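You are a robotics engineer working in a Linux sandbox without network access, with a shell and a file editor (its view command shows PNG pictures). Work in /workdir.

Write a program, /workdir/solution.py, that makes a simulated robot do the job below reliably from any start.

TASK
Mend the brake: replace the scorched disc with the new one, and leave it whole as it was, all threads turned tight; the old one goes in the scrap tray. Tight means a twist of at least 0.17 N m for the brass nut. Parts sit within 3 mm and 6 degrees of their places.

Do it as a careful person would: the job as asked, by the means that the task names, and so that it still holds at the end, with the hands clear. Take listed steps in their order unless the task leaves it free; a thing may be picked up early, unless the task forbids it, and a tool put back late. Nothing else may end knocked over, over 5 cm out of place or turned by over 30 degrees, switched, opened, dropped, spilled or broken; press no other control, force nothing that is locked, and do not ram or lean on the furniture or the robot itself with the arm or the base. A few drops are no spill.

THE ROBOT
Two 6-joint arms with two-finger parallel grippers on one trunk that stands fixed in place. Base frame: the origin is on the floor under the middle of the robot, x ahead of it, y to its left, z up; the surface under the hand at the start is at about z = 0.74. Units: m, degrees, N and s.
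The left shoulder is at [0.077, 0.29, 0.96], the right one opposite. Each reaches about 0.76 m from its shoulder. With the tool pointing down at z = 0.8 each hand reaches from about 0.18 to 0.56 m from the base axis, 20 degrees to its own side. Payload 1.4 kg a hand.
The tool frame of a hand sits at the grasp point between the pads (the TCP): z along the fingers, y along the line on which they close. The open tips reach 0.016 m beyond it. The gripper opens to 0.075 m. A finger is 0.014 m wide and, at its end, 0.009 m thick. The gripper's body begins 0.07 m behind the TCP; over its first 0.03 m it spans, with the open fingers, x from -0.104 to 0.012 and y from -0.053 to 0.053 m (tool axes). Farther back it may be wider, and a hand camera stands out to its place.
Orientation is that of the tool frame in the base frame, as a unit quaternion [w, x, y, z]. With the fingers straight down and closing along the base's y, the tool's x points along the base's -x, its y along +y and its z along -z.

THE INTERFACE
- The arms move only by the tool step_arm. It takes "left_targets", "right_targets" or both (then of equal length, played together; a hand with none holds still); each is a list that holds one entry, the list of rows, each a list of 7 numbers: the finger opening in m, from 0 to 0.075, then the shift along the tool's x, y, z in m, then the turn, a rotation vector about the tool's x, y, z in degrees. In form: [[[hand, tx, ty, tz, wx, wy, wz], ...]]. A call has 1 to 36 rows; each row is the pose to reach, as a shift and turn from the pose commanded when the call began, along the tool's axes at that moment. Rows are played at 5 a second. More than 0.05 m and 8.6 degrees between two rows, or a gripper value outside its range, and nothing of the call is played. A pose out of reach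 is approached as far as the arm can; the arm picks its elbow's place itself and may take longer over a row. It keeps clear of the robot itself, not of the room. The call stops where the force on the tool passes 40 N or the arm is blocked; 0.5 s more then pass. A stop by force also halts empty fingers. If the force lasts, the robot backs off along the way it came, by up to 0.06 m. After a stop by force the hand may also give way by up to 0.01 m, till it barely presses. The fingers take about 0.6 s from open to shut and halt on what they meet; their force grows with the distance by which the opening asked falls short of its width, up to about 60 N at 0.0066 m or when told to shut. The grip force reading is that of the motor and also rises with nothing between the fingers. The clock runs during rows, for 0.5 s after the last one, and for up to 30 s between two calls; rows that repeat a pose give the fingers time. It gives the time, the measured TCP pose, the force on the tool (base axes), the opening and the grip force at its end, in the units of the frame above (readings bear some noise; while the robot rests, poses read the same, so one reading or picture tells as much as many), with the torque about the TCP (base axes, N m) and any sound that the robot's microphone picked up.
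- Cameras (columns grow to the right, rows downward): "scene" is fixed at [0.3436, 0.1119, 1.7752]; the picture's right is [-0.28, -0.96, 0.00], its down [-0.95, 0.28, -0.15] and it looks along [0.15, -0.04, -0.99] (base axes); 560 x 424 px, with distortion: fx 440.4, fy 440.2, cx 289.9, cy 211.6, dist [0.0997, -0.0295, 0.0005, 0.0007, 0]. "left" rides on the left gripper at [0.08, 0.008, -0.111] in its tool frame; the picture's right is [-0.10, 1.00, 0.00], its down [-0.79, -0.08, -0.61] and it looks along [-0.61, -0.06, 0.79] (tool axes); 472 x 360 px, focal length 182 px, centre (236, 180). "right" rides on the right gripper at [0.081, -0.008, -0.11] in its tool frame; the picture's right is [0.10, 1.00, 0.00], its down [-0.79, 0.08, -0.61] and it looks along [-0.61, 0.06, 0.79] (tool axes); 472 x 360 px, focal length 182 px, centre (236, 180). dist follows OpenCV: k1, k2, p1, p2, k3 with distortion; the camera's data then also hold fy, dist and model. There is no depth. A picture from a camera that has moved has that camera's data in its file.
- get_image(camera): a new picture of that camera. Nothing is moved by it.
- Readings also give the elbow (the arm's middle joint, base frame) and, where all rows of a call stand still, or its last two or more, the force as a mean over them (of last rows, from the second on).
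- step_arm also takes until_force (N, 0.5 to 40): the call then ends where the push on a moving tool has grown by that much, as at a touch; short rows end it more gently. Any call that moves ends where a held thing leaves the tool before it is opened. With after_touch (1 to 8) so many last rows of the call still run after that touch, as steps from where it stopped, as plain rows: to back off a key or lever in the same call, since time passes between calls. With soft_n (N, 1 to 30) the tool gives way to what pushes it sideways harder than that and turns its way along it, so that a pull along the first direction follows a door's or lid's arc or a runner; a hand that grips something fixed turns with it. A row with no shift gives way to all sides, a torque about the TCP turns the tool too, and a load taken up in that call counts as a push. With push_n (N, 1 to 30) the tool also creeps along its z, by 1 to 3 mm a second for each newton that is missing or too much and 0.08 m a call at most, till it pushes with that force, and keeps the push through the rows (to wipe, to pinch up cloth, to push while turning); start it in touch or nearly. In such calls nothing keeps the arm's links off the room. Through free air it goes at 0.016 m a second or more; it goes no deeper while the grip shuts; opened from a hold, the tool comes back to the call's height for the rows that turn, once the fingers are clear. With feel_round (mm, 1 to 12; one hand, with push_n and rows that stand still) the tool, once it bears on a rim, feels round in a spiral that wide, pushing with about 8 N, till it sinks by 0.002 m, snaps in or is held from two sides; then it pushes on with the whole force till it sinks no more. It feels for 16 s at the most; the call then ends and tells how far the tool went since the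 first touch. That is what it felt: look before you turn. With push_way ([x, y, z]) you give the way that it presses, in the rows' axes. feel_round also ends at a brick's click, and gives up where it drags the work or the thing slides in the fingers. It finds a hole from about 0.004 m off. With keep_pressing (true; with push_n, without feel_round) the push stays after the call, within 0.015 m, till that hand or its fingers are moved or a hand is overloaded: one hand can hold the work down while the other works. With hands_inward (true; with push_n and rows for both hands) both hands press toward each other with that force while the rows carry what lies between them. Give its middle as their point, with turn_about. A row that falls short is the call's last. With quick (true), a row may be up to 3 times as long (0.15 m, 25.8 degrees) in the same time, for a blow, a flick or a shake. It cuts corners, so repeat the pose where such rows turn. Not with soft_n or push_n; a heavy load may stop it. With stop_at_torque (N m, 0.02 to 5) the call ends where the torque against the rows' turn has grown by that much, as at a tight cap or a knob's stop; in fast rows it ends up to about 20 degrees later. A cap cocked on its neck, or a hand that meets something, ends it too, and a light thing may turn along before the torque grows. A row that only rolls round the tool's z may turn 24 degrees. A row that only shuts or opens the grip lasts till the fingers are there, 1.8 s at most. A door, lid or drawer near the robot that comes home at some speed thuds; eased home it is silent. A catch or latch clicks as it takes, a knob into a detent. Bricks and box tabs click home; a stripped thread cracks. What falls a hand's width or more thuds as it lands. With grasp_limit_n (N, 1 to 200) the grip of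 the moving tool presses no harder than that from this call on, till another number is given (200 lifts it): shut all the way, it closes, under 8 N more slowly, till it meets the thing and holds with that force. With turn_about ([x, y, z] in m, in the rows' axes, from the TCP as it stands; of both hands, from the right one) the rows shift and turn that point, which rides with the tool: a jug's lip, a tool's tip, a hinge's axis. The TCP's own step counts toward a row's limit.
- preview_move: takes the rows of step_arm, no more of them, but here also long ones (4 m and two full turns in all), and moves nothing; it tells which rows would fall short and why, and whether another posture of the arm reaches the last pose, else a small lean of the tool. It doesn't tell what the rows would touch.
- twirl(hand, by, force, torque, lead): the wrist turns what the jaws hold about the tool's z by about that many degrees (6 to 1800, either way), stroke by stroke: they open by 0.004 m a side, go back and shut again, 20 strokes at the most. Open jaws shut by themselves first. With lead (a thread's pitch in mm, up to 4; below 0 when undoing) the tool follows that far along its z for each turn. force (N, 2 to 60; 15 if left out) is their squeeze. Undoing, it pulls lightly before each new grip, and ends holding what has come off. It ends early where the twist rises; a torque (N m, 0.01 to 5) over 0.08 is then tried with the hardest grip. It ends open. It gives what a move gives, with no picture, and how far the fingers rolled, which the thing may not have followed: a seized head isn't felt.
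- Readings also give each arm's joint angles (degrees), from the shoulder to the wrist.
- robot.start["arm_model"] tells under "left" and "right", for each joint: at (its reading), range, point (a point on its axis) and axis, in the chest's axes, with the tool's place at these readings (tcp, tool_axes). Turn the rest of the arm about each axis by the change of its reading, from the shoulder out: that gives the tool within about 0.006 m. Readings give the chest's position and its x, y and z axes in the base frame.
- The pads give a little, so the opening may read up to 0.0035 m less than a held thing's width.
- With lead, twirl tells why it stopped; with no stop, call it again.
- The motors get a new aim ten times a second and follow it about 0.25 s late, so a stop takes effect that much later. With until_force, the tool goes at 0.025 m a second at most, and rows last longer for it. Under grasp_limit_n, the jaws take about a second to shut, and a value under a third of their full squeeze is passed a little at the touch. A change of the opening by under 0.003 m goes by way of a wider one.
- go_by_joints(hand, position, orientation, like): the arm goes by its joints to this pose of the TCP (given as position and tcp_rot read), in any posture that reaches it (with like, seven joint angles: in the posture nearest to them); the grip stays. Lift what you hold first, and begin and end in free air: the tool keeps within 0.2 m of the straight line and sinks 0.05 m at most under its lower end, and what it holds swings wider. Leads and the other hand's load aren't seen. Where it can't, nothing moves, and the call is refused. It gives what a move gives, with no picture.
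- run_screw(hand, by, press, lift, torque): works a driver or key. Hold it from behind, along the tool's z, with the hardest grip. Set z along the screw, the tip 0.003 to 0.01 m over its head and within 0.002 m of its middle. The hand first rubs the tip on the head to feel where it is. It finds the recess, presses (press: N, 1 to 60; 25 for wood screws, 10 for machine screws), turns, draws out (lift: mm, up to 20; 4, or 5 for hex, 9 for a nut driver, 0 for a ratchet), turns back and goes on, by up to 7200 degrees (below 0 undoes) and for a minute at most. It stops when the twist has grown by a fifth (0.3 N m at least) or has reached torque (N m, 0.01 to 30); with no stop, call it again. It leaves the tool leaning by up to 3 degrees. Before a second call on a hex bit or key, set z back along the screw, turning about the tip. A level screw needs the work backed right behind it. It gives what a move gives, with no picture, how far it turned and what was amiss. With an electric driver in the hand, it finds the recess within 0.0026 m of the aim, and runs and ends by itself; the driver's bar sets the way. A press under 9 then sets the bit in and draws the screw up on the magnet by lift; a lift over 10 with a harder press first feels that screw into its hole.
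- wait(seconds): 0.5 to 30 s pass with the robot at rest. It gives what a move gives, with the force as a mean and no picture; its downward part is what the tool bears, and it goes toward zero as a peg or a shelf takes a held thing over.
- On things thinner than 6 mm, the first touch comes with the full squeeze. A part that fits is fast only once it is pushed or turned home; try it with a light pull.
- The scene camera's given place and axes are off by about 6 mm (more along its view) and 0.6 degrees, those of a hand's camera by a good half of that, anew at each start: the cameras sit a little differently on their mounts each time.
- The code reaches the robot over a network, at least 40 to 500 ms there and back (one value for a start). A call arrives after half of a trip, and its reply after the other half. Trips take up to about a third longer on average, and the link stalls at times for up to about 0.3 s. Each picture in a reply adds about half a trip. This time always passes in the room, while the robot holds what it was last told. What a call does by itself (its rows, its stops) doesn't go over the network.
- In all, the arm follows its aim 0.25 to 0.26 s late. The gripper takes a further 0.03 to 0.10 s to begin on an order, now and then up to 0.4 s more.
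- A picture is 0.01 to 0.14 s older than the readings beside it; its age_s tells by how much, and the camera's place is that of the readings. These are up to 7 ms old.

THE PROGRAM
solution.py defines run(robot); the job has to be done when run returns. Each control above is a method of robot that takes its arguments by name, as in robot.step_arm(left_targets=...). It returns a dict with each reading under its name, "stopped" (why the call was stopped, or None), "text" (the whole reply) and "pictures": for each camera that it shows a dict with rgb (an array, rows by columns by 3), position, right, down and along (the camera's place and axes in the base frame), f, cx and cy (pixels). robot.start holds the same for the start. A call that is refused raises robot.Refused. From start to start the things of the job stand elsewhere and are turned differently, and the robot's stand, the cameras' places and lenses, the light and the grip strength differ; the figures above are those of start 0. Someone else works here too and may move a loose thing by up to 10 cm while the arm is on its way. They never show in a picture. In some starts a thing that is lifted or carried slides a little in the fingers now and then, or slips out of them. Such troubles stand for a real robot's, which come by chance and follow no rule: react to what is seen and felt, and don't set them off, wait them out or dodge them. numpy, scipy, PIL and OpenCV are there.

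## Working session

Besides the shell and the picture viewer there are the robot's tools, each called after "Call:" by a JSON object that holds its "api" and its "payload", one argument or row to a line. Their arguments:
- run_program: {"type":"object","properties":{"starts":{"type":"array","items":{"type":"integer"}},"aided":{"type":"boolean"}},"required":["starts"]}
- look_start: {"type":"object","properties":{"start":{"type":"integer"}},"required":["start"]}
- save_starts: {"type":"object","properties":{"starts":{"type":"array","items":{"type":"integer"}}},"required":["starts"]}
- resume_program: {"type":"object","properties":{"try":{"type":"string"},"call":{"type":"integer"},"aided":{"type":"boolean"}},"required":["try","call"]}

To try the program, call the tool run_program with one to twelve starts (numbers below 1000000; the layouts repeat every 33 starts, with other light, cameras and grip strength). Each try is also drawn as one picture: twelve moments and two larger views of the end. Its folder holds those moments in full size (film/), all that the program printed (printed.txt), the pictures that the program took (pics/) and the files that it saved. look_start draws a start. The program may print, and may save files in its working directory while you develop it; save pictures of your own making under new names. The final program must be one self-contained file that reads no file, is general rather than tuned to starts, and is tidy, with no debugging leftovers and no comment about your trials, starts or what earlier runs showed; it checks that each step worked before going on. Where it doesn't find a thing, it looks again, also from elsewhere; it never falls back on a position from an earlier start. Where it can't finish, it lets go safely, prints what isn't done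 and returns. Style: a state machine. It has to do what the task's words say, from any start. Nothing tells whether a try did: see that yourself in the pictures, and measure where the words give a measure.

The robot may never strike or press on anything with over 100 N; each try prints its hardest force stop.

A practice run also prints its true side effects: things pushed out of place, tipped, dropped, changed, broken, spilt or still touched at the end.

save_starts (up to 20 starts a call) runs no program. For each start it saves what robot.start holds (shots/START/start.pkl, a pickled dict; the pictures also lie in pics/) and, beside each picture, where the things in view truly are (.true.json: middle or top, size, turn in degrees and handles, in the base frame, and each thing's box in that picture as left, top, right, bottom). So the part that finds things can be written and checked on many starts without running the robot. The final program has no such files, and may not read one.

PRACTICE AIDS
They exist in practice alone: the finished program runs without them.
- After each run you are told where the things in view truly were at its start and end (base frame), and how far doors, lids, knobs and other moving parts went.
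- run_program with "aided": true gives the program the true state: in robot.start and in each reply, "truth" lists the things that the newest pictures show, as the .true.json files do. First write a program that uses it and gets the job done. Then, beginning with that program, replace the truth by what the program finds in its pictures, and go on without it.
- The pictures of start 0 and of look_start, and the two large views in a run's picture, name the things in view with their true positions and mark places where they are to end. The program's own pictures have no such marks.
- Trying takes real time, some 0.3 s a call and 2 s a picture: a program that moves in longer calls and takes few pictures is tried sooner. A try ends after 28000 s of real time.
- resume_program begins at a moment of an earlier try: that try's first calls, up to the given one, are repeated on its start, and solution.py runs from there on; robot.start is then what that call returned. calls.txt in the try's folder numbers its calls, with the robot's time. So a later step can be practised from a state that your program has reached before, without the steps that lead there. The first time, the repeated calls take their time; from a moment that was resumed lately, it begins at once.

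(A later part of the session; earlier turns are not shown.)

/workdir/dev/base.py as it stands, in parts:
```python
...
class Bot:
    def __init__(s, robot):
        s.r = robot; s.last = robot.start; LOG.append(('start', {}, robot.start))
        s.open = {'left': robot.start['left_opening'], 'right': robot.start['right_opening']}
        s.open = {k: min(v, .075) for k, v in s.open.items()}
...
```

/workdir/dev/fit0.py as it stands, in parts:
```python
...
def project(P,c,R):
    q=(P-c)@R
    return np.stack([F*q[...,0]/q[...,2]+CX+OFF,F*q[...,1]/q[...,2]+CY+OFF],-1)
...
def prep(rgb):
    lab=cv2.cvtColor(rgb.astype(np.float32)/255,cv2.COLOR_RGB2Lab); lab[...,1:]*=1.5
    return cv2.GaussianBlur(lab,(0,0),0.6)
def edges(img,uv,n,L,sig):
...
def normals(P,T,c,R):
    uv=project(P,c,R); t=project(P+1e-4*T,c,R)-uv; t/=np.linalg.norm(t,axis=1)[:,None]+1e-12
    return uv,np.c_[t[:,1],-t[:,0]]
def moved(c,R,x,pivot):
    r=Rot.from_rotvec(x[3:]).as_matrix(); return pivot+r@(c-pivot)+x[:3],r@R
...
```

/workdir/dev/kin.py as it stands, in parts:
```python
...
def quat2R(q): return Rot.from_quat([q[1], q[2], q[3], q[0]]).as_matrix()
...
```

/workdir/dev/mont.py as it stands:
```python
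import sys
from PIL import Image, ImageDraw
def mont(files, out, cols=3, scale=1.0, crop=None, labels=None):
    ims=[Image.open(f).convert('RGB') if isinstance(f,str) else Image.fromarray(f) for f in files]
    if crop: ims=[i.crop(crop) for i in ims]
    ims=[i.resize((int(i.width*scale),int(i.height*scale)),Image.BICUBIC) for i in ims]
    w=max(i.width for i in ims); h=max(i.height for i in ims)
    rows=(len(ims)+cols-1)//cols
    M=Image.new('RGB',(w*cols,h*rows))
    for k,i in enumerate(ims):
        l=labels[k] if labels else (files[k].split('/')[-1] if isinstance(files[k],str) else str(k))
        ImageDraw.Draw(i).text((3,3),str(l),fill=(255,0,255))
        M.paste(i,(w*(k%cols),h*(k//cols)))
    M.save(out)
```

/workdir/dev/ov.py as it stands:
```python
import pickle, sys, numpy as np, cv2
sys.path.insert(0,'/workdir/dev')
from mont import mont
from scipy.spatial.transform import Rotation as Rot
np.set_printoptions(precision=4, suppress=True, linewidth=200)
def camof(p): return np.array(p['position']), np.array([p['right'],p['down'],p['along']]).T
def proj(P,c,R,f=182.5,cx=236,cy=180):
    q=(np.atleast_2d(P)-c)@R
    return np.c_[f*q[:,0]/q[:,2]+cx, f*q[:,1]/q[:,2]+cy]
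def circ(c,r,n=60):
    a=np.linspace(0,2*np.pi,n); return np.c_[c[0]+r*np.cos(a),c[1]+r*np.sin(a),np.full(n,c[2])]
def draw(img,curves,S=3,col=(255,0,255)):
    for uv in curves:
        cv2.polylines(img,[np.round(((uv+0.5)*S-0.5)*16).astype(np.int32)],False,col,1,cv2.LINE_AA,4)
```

View /tmp/a.png

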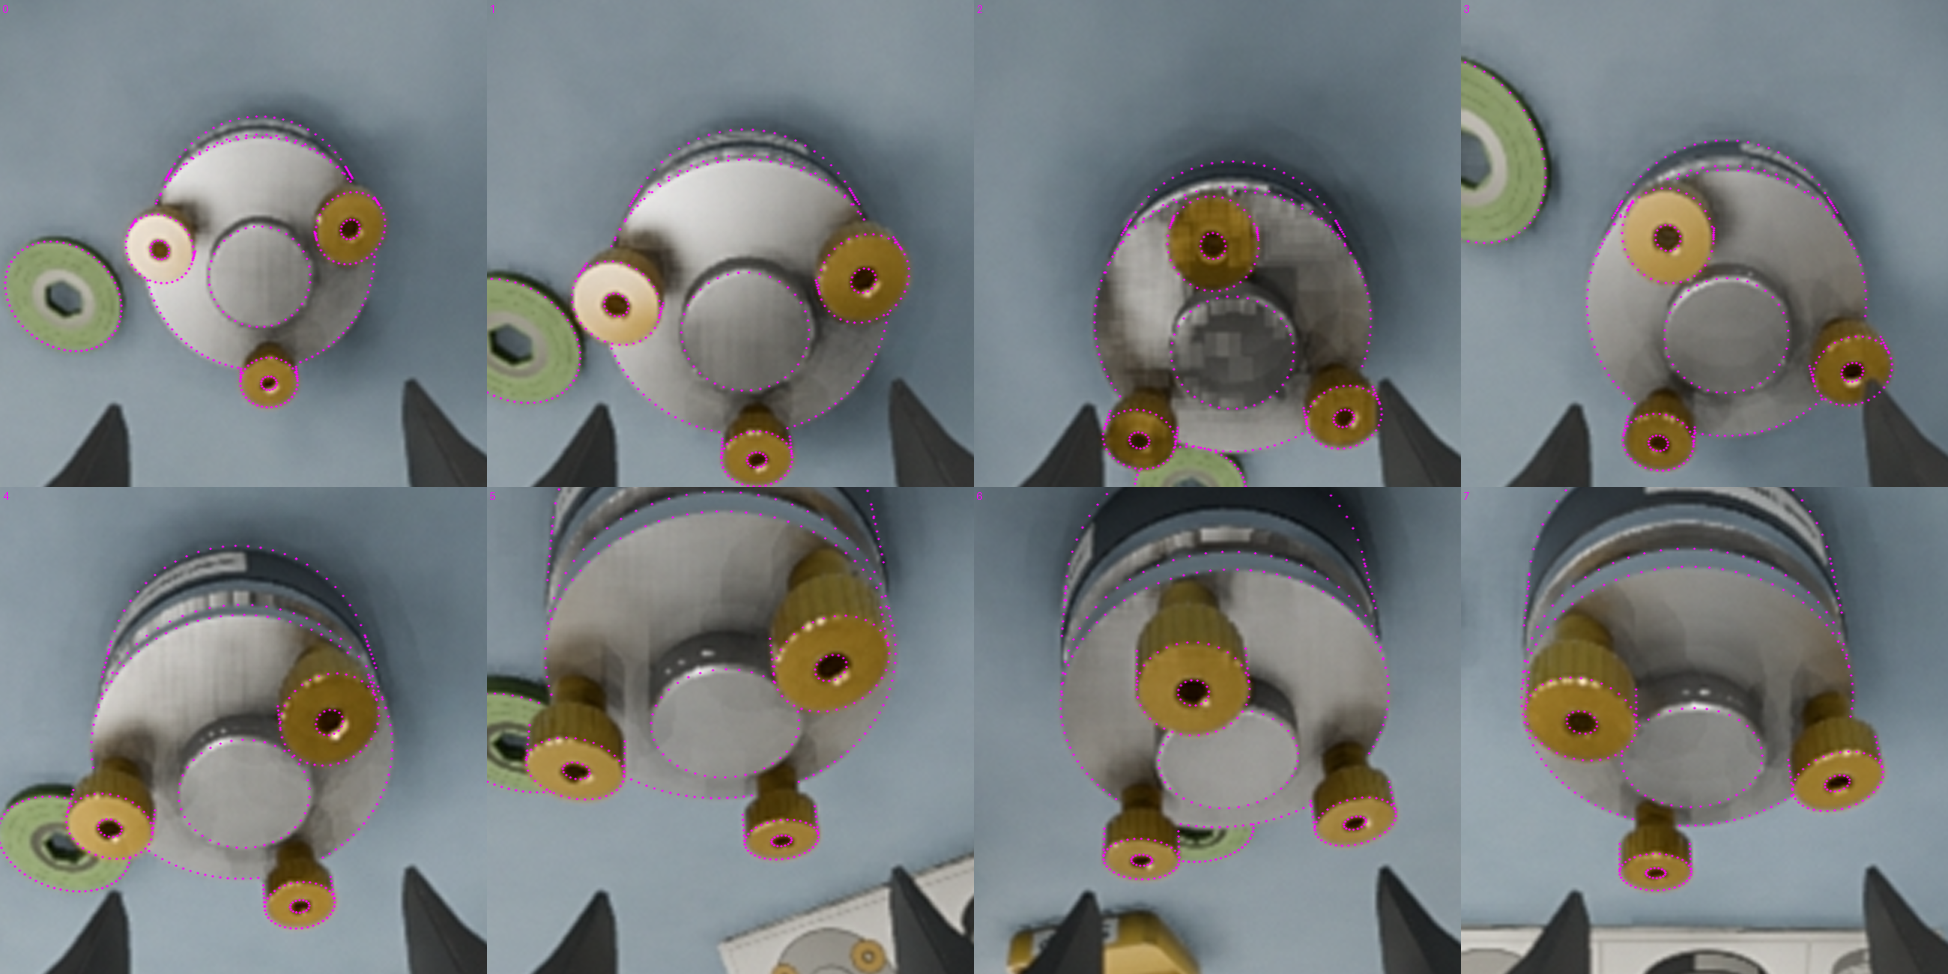

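```bash
cd /workdir; cat > dev/plot.py <<'EOF'
import numpy as np, cv2
def panel(series,title='',W=300,H=260,line=False):
    im=np.full((H,W,3),255,np.uint8)
    X=np.concatenate([np.ravel(s[0]) for s in series]); Y=np.concatenate([np.ravel(s[1]) for s in series])
    x0,x1,y0,y1=X.min(),X.max()+1e-9,Y.min(),Y.max()+1e-9
    f=lambda x,y:(int(35+(x-x0)/(x1-x0)*(W-45)),int(H-20-(y-y0)/(y1-y0)*(H-40)))
    def ticks(a,b):
        st=10**np.floor(np.log10((b-a)/2)); st*=[1,2,5][int(np.digitize((b-a)/st,[8,15]))]; return np.arange(np.ceil(a/st),np.floor(b/st)+1)*st
    for t in ticks(x0,x1): cv2.line(im,f(t,y0),f(t,y1),(220,220,220)); cv2.putText(im,'%g'%round(t,5),(f(t,y0)[0]-8,H-5),0,.35,(0,0,0))
    for t in ticks(y0,y1): cv2.line(im,f(x0,t),f(x1,t),(220,220,220)); cv2.putText(im,'%g'%round(t,5),(1,f(x0,t)[1]+3),0,.35,(0,0,0))
    cols=[(0,0,255),(255,0,0),(0,150,0),(200,0,200),(0,170,170),(0,0,0)]
    for s,c in zip(series,cols):
        pts=[f(x,y) for x,y in zip(*s)]
        for p in pts: cv2.circle(im,p,2,c,-1)
        if line: cv2.polylines(im,[np.array(pts)],False,c)
    cv2.putText(im,title,(40,13),0,.45,(0,0,0)); return im
def grid(ps,cols,out='/tmp/a.png'):
    while len(ps)%cols: ps.append(np.full_like(ps[0],255))
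    cv2.imwrite(out,np.vstack([np.hstack(ps[i:i+cols]) for i in range(0,len(ps),cols)])[...,::-1])
EOF
python3 - <<'EOF'
import pickle,numpy as np,sys; sys.path.insert(0,'dev')
from plot import *
ps=[]
for r,s in enumerate((7,14,23)):
    d=pickle.load(open(f'runs/005_start{s}/id.pkl','rb'))
    qc,qa,qb=[np.array([x[i] for x in d]) for i in range(3)]
    for j in range(6):
        dq=qa[1:,j]-qb[:-1,j]; m=np.arange(1,50)%3==0
        ps.append(panel([(dq,qc[1:,j]-qa[1:,j]),((qb[1:,j]-qb[:-1,j])[m],(qc[1:,j]-qb[1:,j])[m])],f'{s} j{j} q={qa[:,j].mean():.0f} lag vs move'))
grid(ps,6)
EOF
```

```text
(no output)
```

View /tmp/a.png

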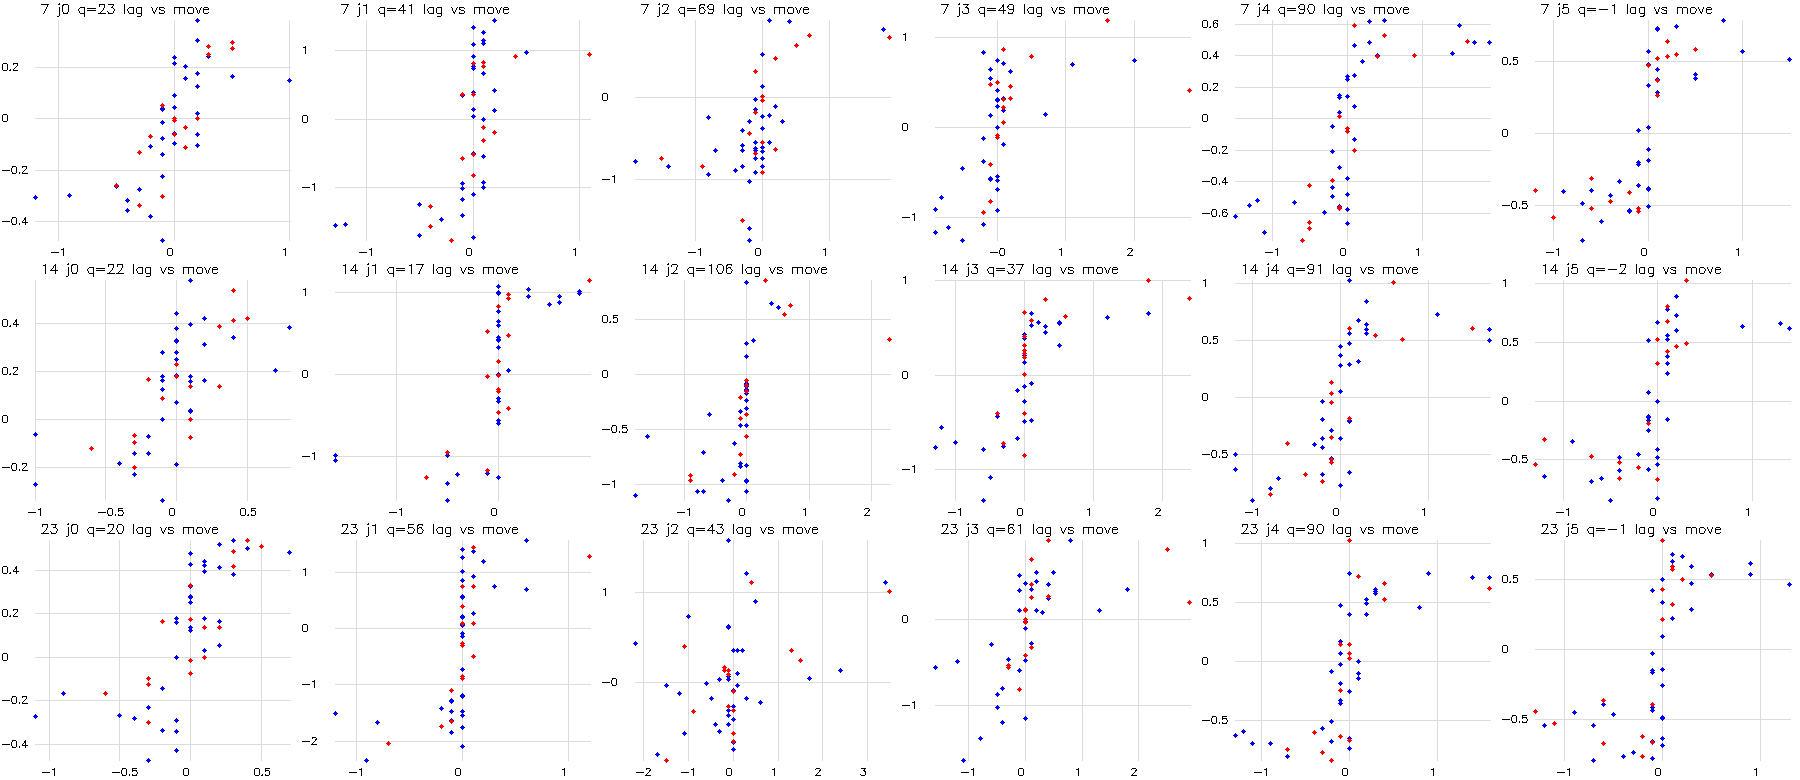

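```bash
cd /workdir; python3 - <<'EOF'
import sys,pickle,json; sys.path.insert(0,'dev')
from ov import *; from kin import *
T={}
for h in ('left','right'):
    v=[]
    for s in range(33):
        st=pickle.load(open(f'shots/{s}/start.pkl','rb')); c,R=camof(st['pictures'][h]); Rt=quat2R(st[h+'_tcp_rot'])
        v.append(np.r_[Rt.T@(c-st[h+'_position']),Rot.from_matrix(Rt.T@R).as_rotvec()])
    v=np.array(v); print(h,v.mean(0).round(5).tolist(),v.std(0)); T[h]=v.mean(0)
ims=[]
for s in (0,3,9,20):
    st=pickle.load(open(f'shots/{s}/start.pkl','rb')); im=cv2.resize(st['pictures']['left']['rgb'],None,fx=6,fy=6,interpolation=cv2.INTER_CUBIC)
    im=(255*(im/255.)**.6).astype(np.uint8)
    c=T['left'][:3]; R=Rot.from_rotvec(T['left'][3:]).as_matrix()
    for y in (-.0375,.0375):
        draw(im,[proj(np.array([[.007,y,-.03],[.007,y,.016],[-.007,y,.016],[-.007,y,0],[.007,y,0]]),c,R)-.5],6)
    ims.append(im[140*6:260*6,150*6:320*6])
mont(ims,'/tmp/a.png',2,.9)
EOF
```

```text
left [0.08035, 0.0079, -0.11025, -0.49648, -0.54713, 1.6014] [0.0004 0.0004 0.0002 0.0014 0.0013 0.0012]
right [0.0803, -0.0079, -0.11142, -0.53381, -0.48355, 1.41525] [0.0005 0.0004 0.0003 0.0013 0.0013 0.0009]
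```

View /tmp/a.png

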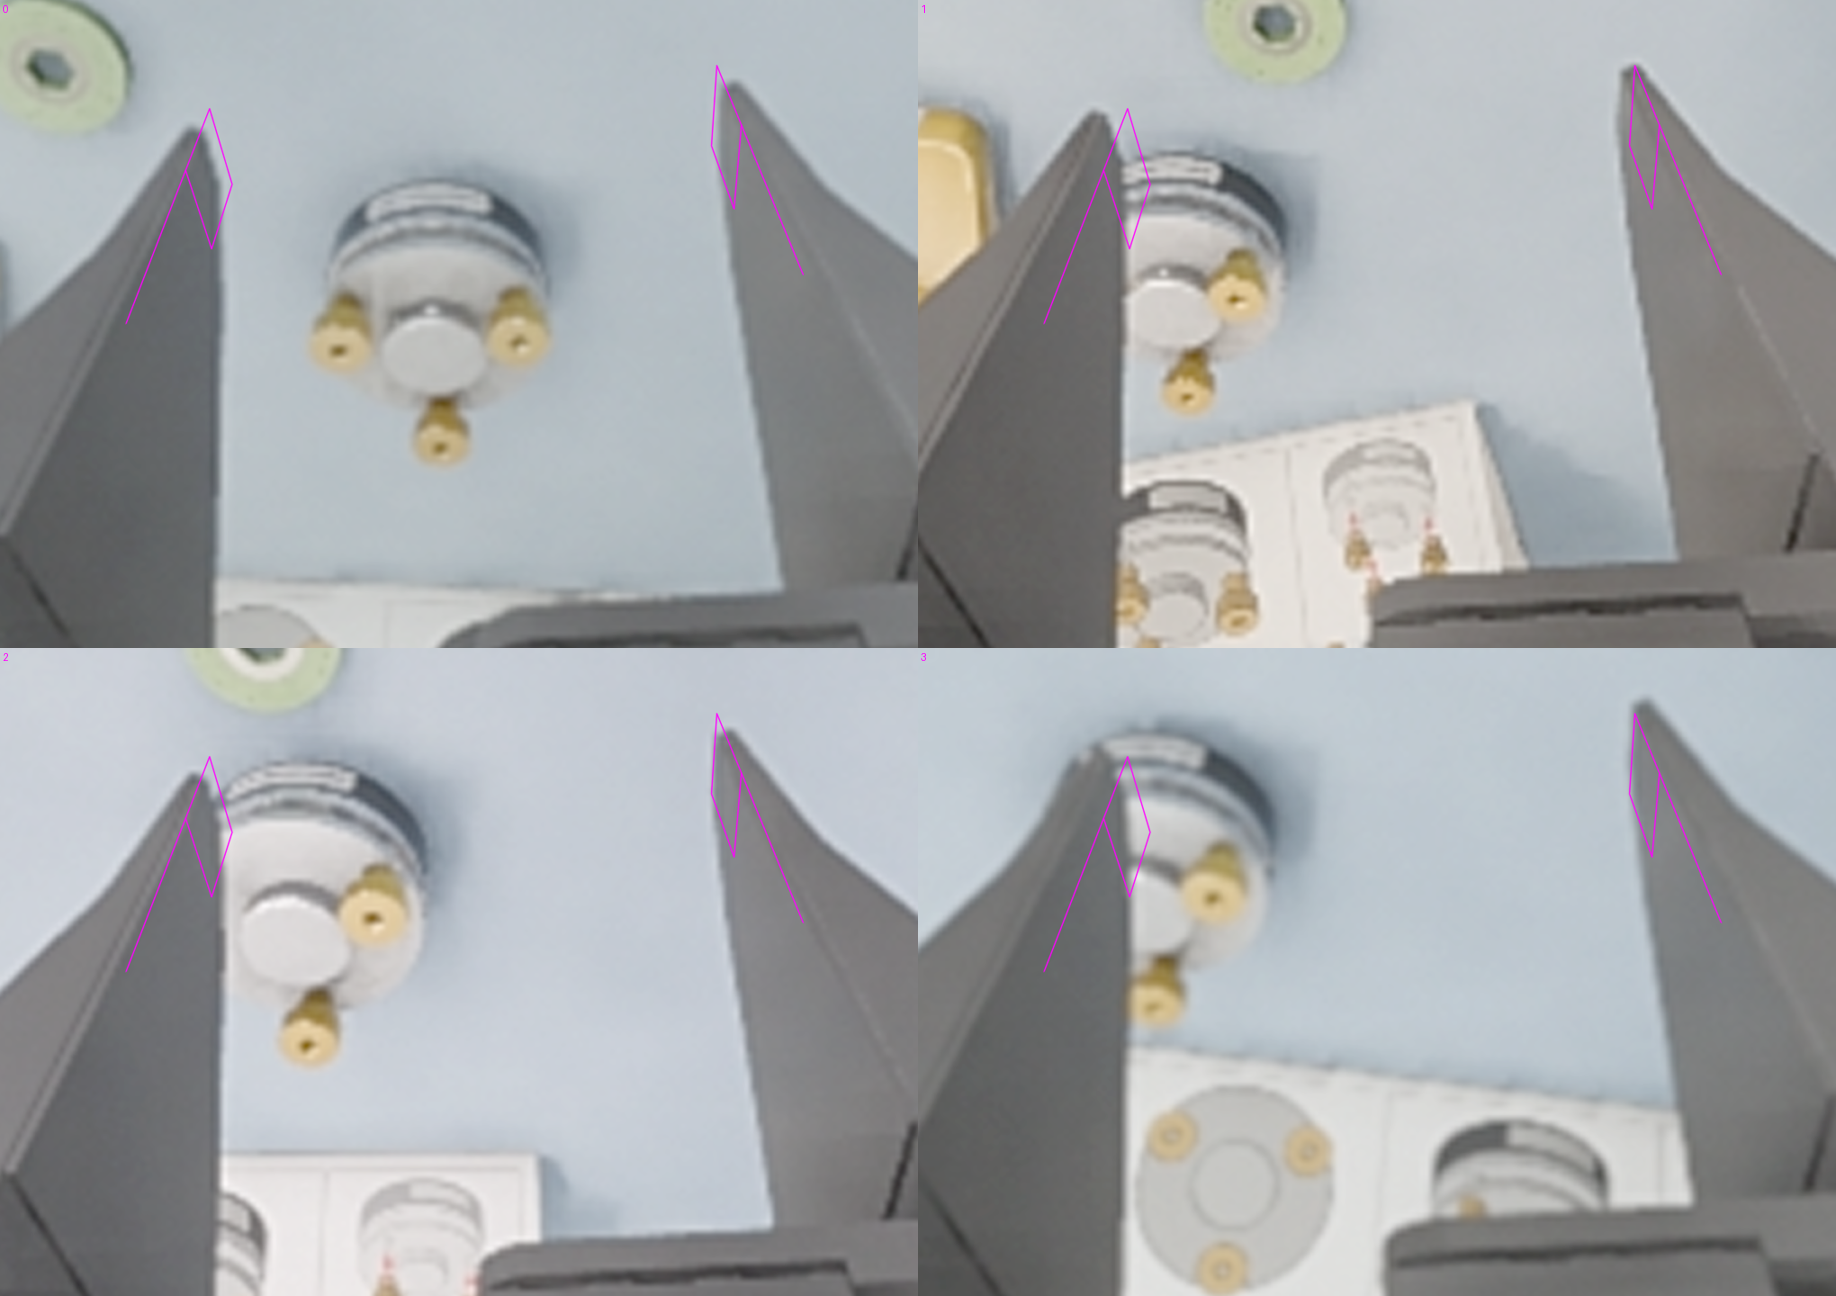

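```bash
cd /workdir; cat > dev/t5.py <<'EOF'
import sys,pickle,json; sys.path.insert(0,'dev')
from ov import camof,mont,draw; from kin import *; from fit0 import *
np.set_printoptions(precision=2,suppress=True,linewidth=200)
def poly(p):
    # outer edge (x=7): z list fixed, y param; tip; inner edge (y=0)
    zo=[-35,-25,-15,-8,0,8]; xi=[-50,-35,-20,-12]
    o=[(7,p[i],z) for i,z in enumerate(zo)]
    tip=[(7,p[6],p[7]),(7,0,p[7]),(p[8],0,p[7])]
    i=[(x,0,p[9+k]) for k,x in enumerate(xi[::-1])]
    return np.array(o+tip+i)/1000
def samples(p,op):
    V=poly(p); P=[];T=[]
    for a,b,n in zip(V[:-1],V[1:],[6,6,5,5,5,5,2,8,3,4,6,6]):
        t=(np.arange(n)+.5)/n; P.append(a+t[:,None]*(b-a)); T.append(np.tile((b-a)/np.linalg.norm(b-a),(n,1)))
    P=np.vstack(P)+[0,op/2,0];T=np.vstack(T)
    return np.vstack([P,P*[1,-1,1]]),np.vstack([T,T*[1,-1,1]])
p=np.array([22,16,10,7,5,3.5,2,16,-7, 11,2,-14,-30.])
D=[]
for h in ('left','right'):
    for s in range(33):
        st=pickle.load(open(f'shots/{s}/start.pkl','rb')); c,R=camof(st['pictures'][h]); Rt=quat2R(st[h+'_tcp_rot'])
        D.append(dict(rgb=st['pictures'][h]['rgb'],img=prep(st['pictures'][h]['rgb']),c=Rt.T@(c-st[h+'_position']),R=Rt.T@R,op=st[h+'_opening'],x=np.zeros(6)))
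PR=np.r_[[.0022]*3,[.0045]*3]
for L in (8,7,6,5,4,3,3,2,2,2,1.5,1.5):
    M=[]
    for d in D:
        P,T=samples(p,d['op']); c,R=moved(d['c'],d['R'],d['x'],d['c']); uv,n=normals(P,T,c,R); dd,w=edges(d['img'],uv,n,L,L); e=uv+dd[:,None]*n
        d['x']=least_squares(lambda x:np.r_[((project(P,*moved(d['c'],d['R'],x,d['c']))-e)*n).sum(1)*np.sqrt(w),x/PR*.5],d['x'],loss='cauchy',f_scale=L*.3,x_scale=PR,max_nfev=8).x
        M.append((e,n,w))
    m=np.mean([d['x'] for d in D],0); mt=np.mean([d['x'][:3] for d in D],0)
    for d in D: d['x']=d['x']-m
    cams=[moved(d['c'],d['R'],d['x'],d['c']) for d in D]
    def res(pp):
        P,T=samples(pp,.075); return np.r_[np.concatenate([((project(P,*cr)-e)*n).sum(1)*np.sqrt(w) for cr,(e,n,w) in zip(cams,M)]),(pp-p)*.3]
    r=least_squares(res,p,loss='cauchy',f_scale=L*.3,max_nfev=8); p=r.x; print(L,p,m*1000,np.median(abs(r.fun)))
X=np.array([d['x'] for d in D]); print(X.std(0)*1000,X[:33].mean(0)*1000,abs(X).max(0)*1000); print(X[[7,19,20,4,14]]*1000)
print((poly(p)*1000).round(1).tolist())
ims=[]
for d in [D[0],D[3],D[20],D[40]]:
    im=cv2.resize(d['rgb'],None,fx=6,fy=6,interpolation=cv2.INTER_CUBIC); im=(255*(im/255.)**.6).astype(np.uint8)
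    V=poly(p)+[0,.0375,0]; cr=moved(d['c'],d['R'],d['x'],d['c']); draw(im,[project(V,*cr),project(V*[1,-1,1],*cr)],6); ims.append(im[140*6:260*6,130*6:340*6])
mont(ims,'/tmp/a.png',2,.7)
EOF
python3 dev/t5.py
```

```text
8 [ 16.57  11.98   7.54   5.82   4.35   2.83   1.17  13.59  -5.9    7.02  -1.99 -23.66 -43.56] [  1.02  -0.22   5.66  -2.42 -10.85   0.21] 0.3496833857336973
7 [ 15.97  11.78   7.44   5.72   4.34   2.94   1.51  13.85  -5.29   7.05  -2.98 -27.03 -47.4 ] [ 0.01 -0.11  0.54 -1.31 -0.68  0.1 ] 0.1481790146087542
6 [ 15.91  11.75   7.41   5.7    4.35   2.92   1.58  13.95  -5.32   7.03  -3.08 -27.36 -47.86] [-0.05 -0.04 -0.25 -0.84  1.49  0.22] 0.1364858416638147
5 [ 15.91  11.75   7.41   5.7    4.35   2.92   1.6   13.96  -5.37   7.    -3.1  -27.35 -47.99] [-0.09 -0.04 -0.32 -0.77  1.88  0.19] 0.13450977420060983
4 [ 15.91  11.75   7.41   5.7    4.35   2.92   1.6   13.99  -5.35   7.    -3.12 -27.34 -48.07] [-0.1  -0.03 -0.32 -0.74  1.9   0.23] 0.13152623922945472
3 [ 15.91  11.75   7.41   5.7    4.35   2.92   1.59  14.04  -5.32   6.99  -3.14 -27.34 -48.09] [-0.09 -0.03 -0.31 -0.73  1.75  0.21] 0.12836838680985327
3 [ 15.91  11.75   7.41   5.7    4.35   2.92   1.59  14.04  -5.32   7.    -3.15 -27.34 -48.12] [-0.1  -0.03 -0.3  -0.74  1.82  0.25] 0.12949562237337495
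2 [ 15.92  11.75   7.41   5.7    4.35   2.92   1.56  14.19  -5.18   6.98  -3.18 -27.31 -48.14] [-0.05 -0.02 -0.3  -0.67  1.37  0.28] 0.1229258244990559
2 [ 15.91  11.75   7.41   5.7    4.35   2.92   1.55  14.19  -5.18   6.98  -3.18 -27.32 -48.18] [-0.08 -0.01 -0.25 -0.66  1.47  0.28] 0.1232740503205871
2 [ 15.92  11.75   7.41   5.7    4.35   2.93   1.54  14.19  -5.18   6.99  -3.18 -27.32 -48.18] [-0.08 -0.01 -0.25 -0.67  1.47  0.29] 0.12272846199042121
1.5 [ 15.92  11.75   7.41   5.7    4.35   2.92   1.52  14.32  -5.05   6.98  -3.2  -27.3  -48.17] [-0.02  0.01 -0.24 -0.57  0.97  0.4 ] 0.11995109064104695
1.5 [ 15.91  11.75   7.41   5.7    4.35   2.93   1.5   14.34  -5.02   6.99  -3.2  -27.32 -48.2 ] [-0.04  0.01 -0.2  -0.55  1.05  0.41] 0.11871687788321017
[2.59 2.2  3.34 3.35 4.25 3.07] [-0.45 -0.31  0.71  0.95 -1.3   1.43] [ 6.7   4.7  13.54 11.88 12.51 15.65]
[[ -2.34  -0.9    2.63  -1.4   -9.14   7.06]
 [ -2.09  -4.61   1.09   5.71  -1.64  -0.64]
 [ -2.21   1.52   2.53   4.05 -12.45  -1.47]
 [  1.24   0.62   3.33   0.97   0.17  -0.74]
 [ -1.33  -0.56   0.13   4.78  -4.4    0.06]]
[[7.0, 15.9, -35.0], [7.0, 11.7, -25.0], [7.0, 7.4, -15.0], [7.0, 5.7, -8.0], [7.0, 4.3, 0.0], [7.0, 2.9, 8.0], [7.0, 1.5, 14.3], [7.0, 0.0, 14.3], [-5.0, 0.0, 14.3], [-12.0, 0.0, 7.0], [-20.0, 0.0, -3.2], [-35.0, 0.0, -27.3], [-50.0, 0.0, -48.2]]
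```

View /tmp/a.png

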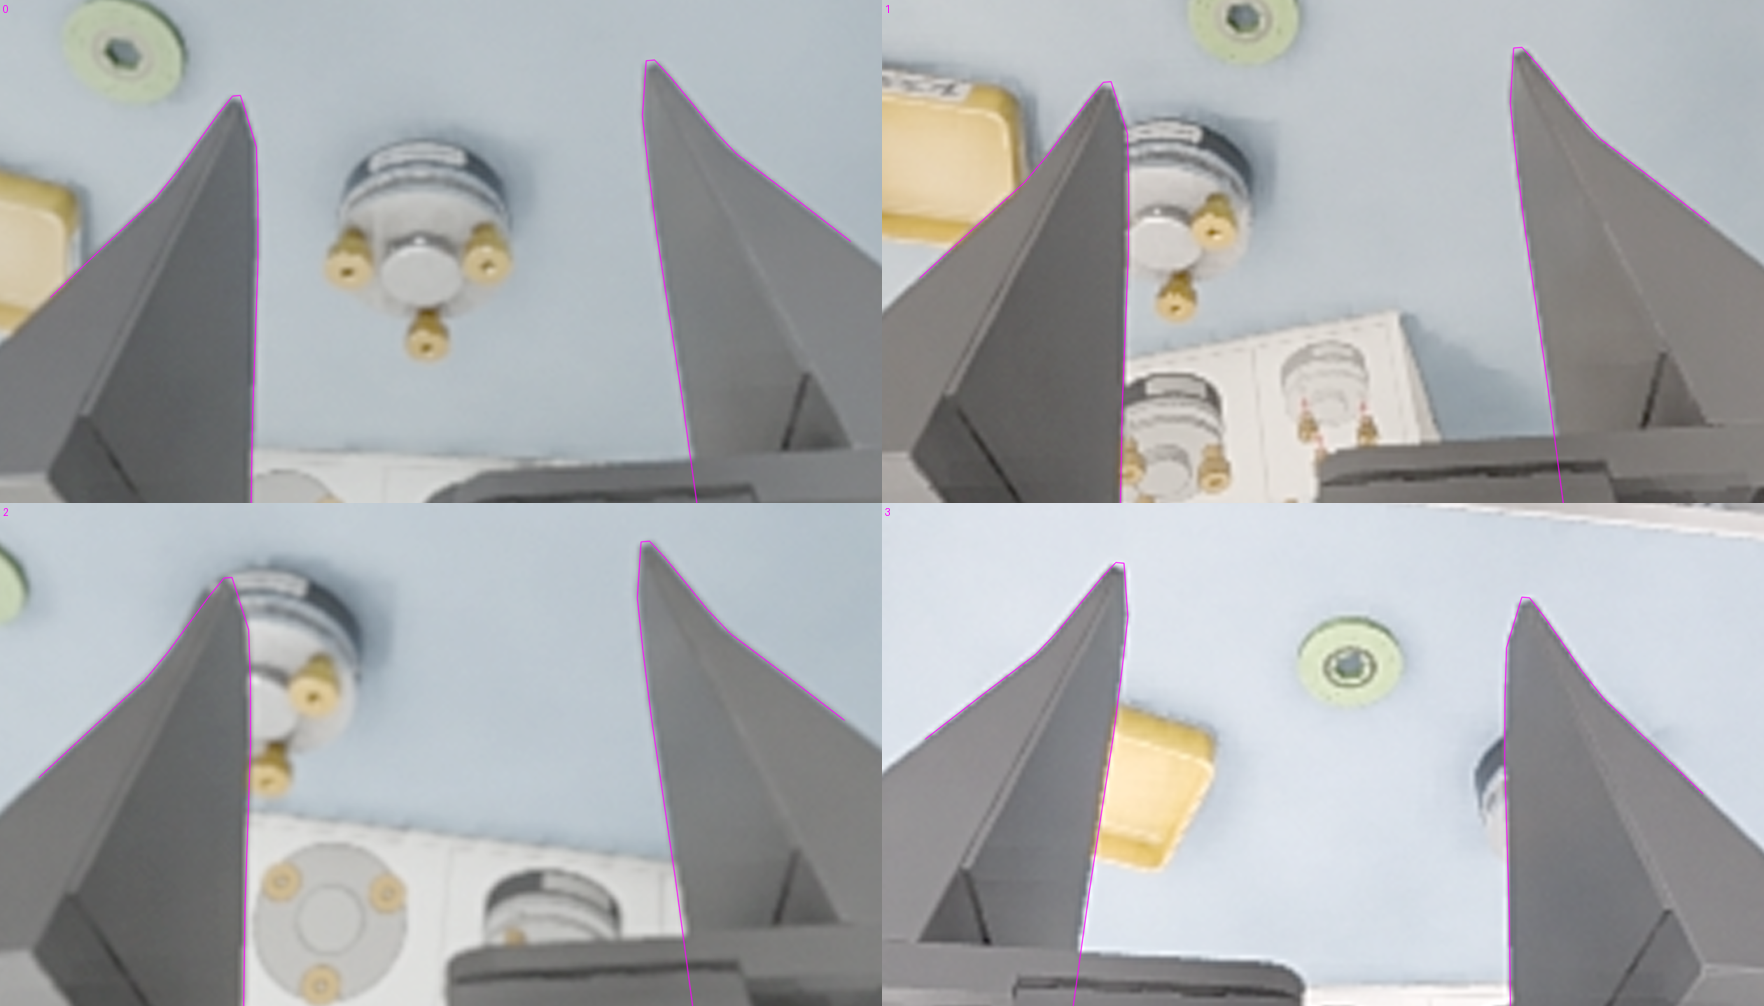

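```bash
cd /workdir; python3 dev/t3.py 005_start7 005_start14 005_start23 | cut -c1-100
```

```text
[ 0.1 -6.8  5.9] [-3.6 -2.7  4.7] 0.71 [23.3 42.3 71.3 47.6 90.1 -0.1]
[-0.1 -7.8  5.9] [-3.6 -2.9  4.5] 0.71 [23.2 42.5 71.3 47.6 90.1  0. ]
[-0.6 -8.7  5.8] [-3.5 -2.8  4.4] 0.70 [23.  42.5 71.2 47.7 90.   0. ]
[-0.9 -9.1  6.1] [-3.7 -2.8  4.2] 0.70 [22.9 42.5 71.2 47.6 90.9  0.2]
[-0.6 -8.6  5.7] [-3.7 -2.7  4.1] 0.70 [21.7 42.  70.9 47.5 90.9  0.2]
[ 0.3 -7.1  5.6] [-3.6 -2.8  4.5] 0.69 [22.7 40.8 70.5 49.5 91.   0.7]
[ 0.6 -6.7  5.9] [-3.5 -2.8  4.6] 0.71 [22.7 40.6 70.5 49.5 90.5  0.6]
[ 0.9 -6.7  6. ] [-3.6 -2.7  4.6] 0.70 [22.7 40.3 70.5 49.5 90.3 -0.1]
[ 0.6 -6.6  6.2] [-3.9 -2.8  4.4] 0.71 [22.9 40.3 70.4 49.  90.4 -0.7]
[ 0.9 -6.7  6.2] [-3.7 -2.6  4.7] 0.71 [23.4 40.2 70.9 48.9 89.8 -0.9]
[-0.3 -7.   6.3] [-3.6 -2.9  4.5] 0.73 [23.4 40.4 70.6 48.4 89.8 -1.1]
[ 0.  -7.   6.6] [-4.  -2.6  4.4] 0.71 [23.5 40.9 68.7 48.4 90.1 -1.4]
[-0.7 -8.1  6.5] [-3.8 -2.8  4.3] 0.71 [23.3 42.  68.7 48.6 90.1 -2.6]
[-0.1 -8.4  6.4] [-3.7 -2.8  4.4] 0.71 [23.3 41.9 69.1 48.5 89.  -3.1]

[0.8 0.5 1.4] [ 0.7 -0.3 -0.6] 0.57 [ 22.1  18.1 108.2  34.8  90.7  -0.2]
[0.7 0.4 1.3] [ 0.6 -0.4 -0.7] 0.58 [ 22.1  18.7 108.2  34.9  90.8  -0.1]
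[ 0.6 -0.6  1. ] [ 0.6 -0.2 -0.8] 0.59 [ 21.9  18.7 108.1  35.2  90.8  -0.2]
[-0.1 -1.2  0.9] [ 0.6 -0.3 -1.1] 0.58 [ 21.6  18.6 108.   35.2  91.4  -0.1]
[-0.2 -1.7  0.7] [ 0.8 -0.3 -0.8] 0.57 [ 20.6  17.  108.   35.1  91.7   0. ]
[0.8 0.3 0.7] [ 0.8 -0.3 -0.6] 0.60 [ 21.4  16.5 107.3  36.9  91.9   0.2]
[0.9 0.7 0.3] [ 0.9 -0.4 -0.6] 0.58 [ 21.4  15.8 107.3  36.9  91.7   0.1]
[1.2 0.8 0.4] [ 0.9 -0.2 -0.5] 0.59 [ 21.4  15.8 107.2  36.9  91.7   0.1]
[1.1 0.7 1.3] [ 0.7 -0.3 -0.3] 0.58 [ 21.8  15.8 107.2  36.6  91.8  -0.4]
[1.1 1.2 1.1] [ 0.8 -0.3 -0.4] 0.58 [ 22.2  15.8 107.9  36.2  91.   -0.8]
[0.6 0.9 1.4] [ 0.9 -0.4 -0.3] 0.59 [ 22.2  15.8 107.8  35.   90.8  -1.2]
[0.9 1.  1.2] [ 0.4 -0.3 -0.5] 0.58 [ 22.2  16.6 106.   35.   91.1  -1.3]
[ 0.8 -0.8  1.6] [ 0.5 -0.4 -0.8] 0.58 [ 22.   17.5 105.9  35.6  91.   -2.6]
[ 1.1 -0.   1.5] [ 0.7 -0.4 -0.6] 0.58 [ 22.1  17.5 106.4  35.8  90.2  -3.2]

[-1.9  4.7 -2.1] [ 1.5  1.3 -0.2] 0.69 [21.1 56.  46.5 58.2 90.2  0. ]
[-2.   4.7 -1.7] [ 1.6  1.2 -0.2] 0.70 [21.  56.6 46.5 58.1 90.1  0. ]
[-2.   4.5 -2. ] [ 1.5  1.2 -0.1] 0.69 [20.7 56.9 45.  59.4 90.2  0. ]
[-2.1  4.3 -2.3] [ 1.5  1.3 -0.2] 0.67 [20.1 57.  44.8 59.5 90.2  0. ]
[-3.   4.3 -3.7] [ 1.5  1.3 -0.1] 0.68 [19.  56.2 44.7 59.2 90.5  0.1]
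[-1.   7.6 -3.4] [1.4 1.4 0.1] 0.70 [19.7 55.  44.6 61.  90.8  0.6]
[-1.2  7.9 -3.5] [1.7 1.3 0.2] 0.70 [19.7 54.8 44.5 61.  90.6  0.5]
[-0.8  7.8 -3.7] [1.7 1.4 0.3] 0.69 [19.7 54.7 44.6 61.  90.3  0.2]
[-0.6  7.7 -2.5] [1.6 1.4 0.4] 0.69 [20.  54.7 44.7 60.5 90.4 -0.5]
[-0.6  8.2 -3. ] [1.7 1.3 0.3] 0.70 [20.5 54.7 45.1 60.4 89.7 -0.6]
[-0.8  8.  -3. ] [1.7 1.3 0.3] 0.68 [20.5 54.7 45.1 58.8 89.6 -1.2]
[-0.3  7.5 -2.8] [1.3 1.3 0.2] 0.68 [20.6 54.7 43.4 58.7 89.9 -1.2]
[-0.9  6.3 -2.3] [1.5 1.2 0.1] 0.69 [20.4 55.9 43.3 59.1 89.8 -2.5]
[-0.5  7.  -2.3] [1.7 1.2 0.2] 0.69 [20.4 55.9 43.8 59.6 88.9 -2.9]
```

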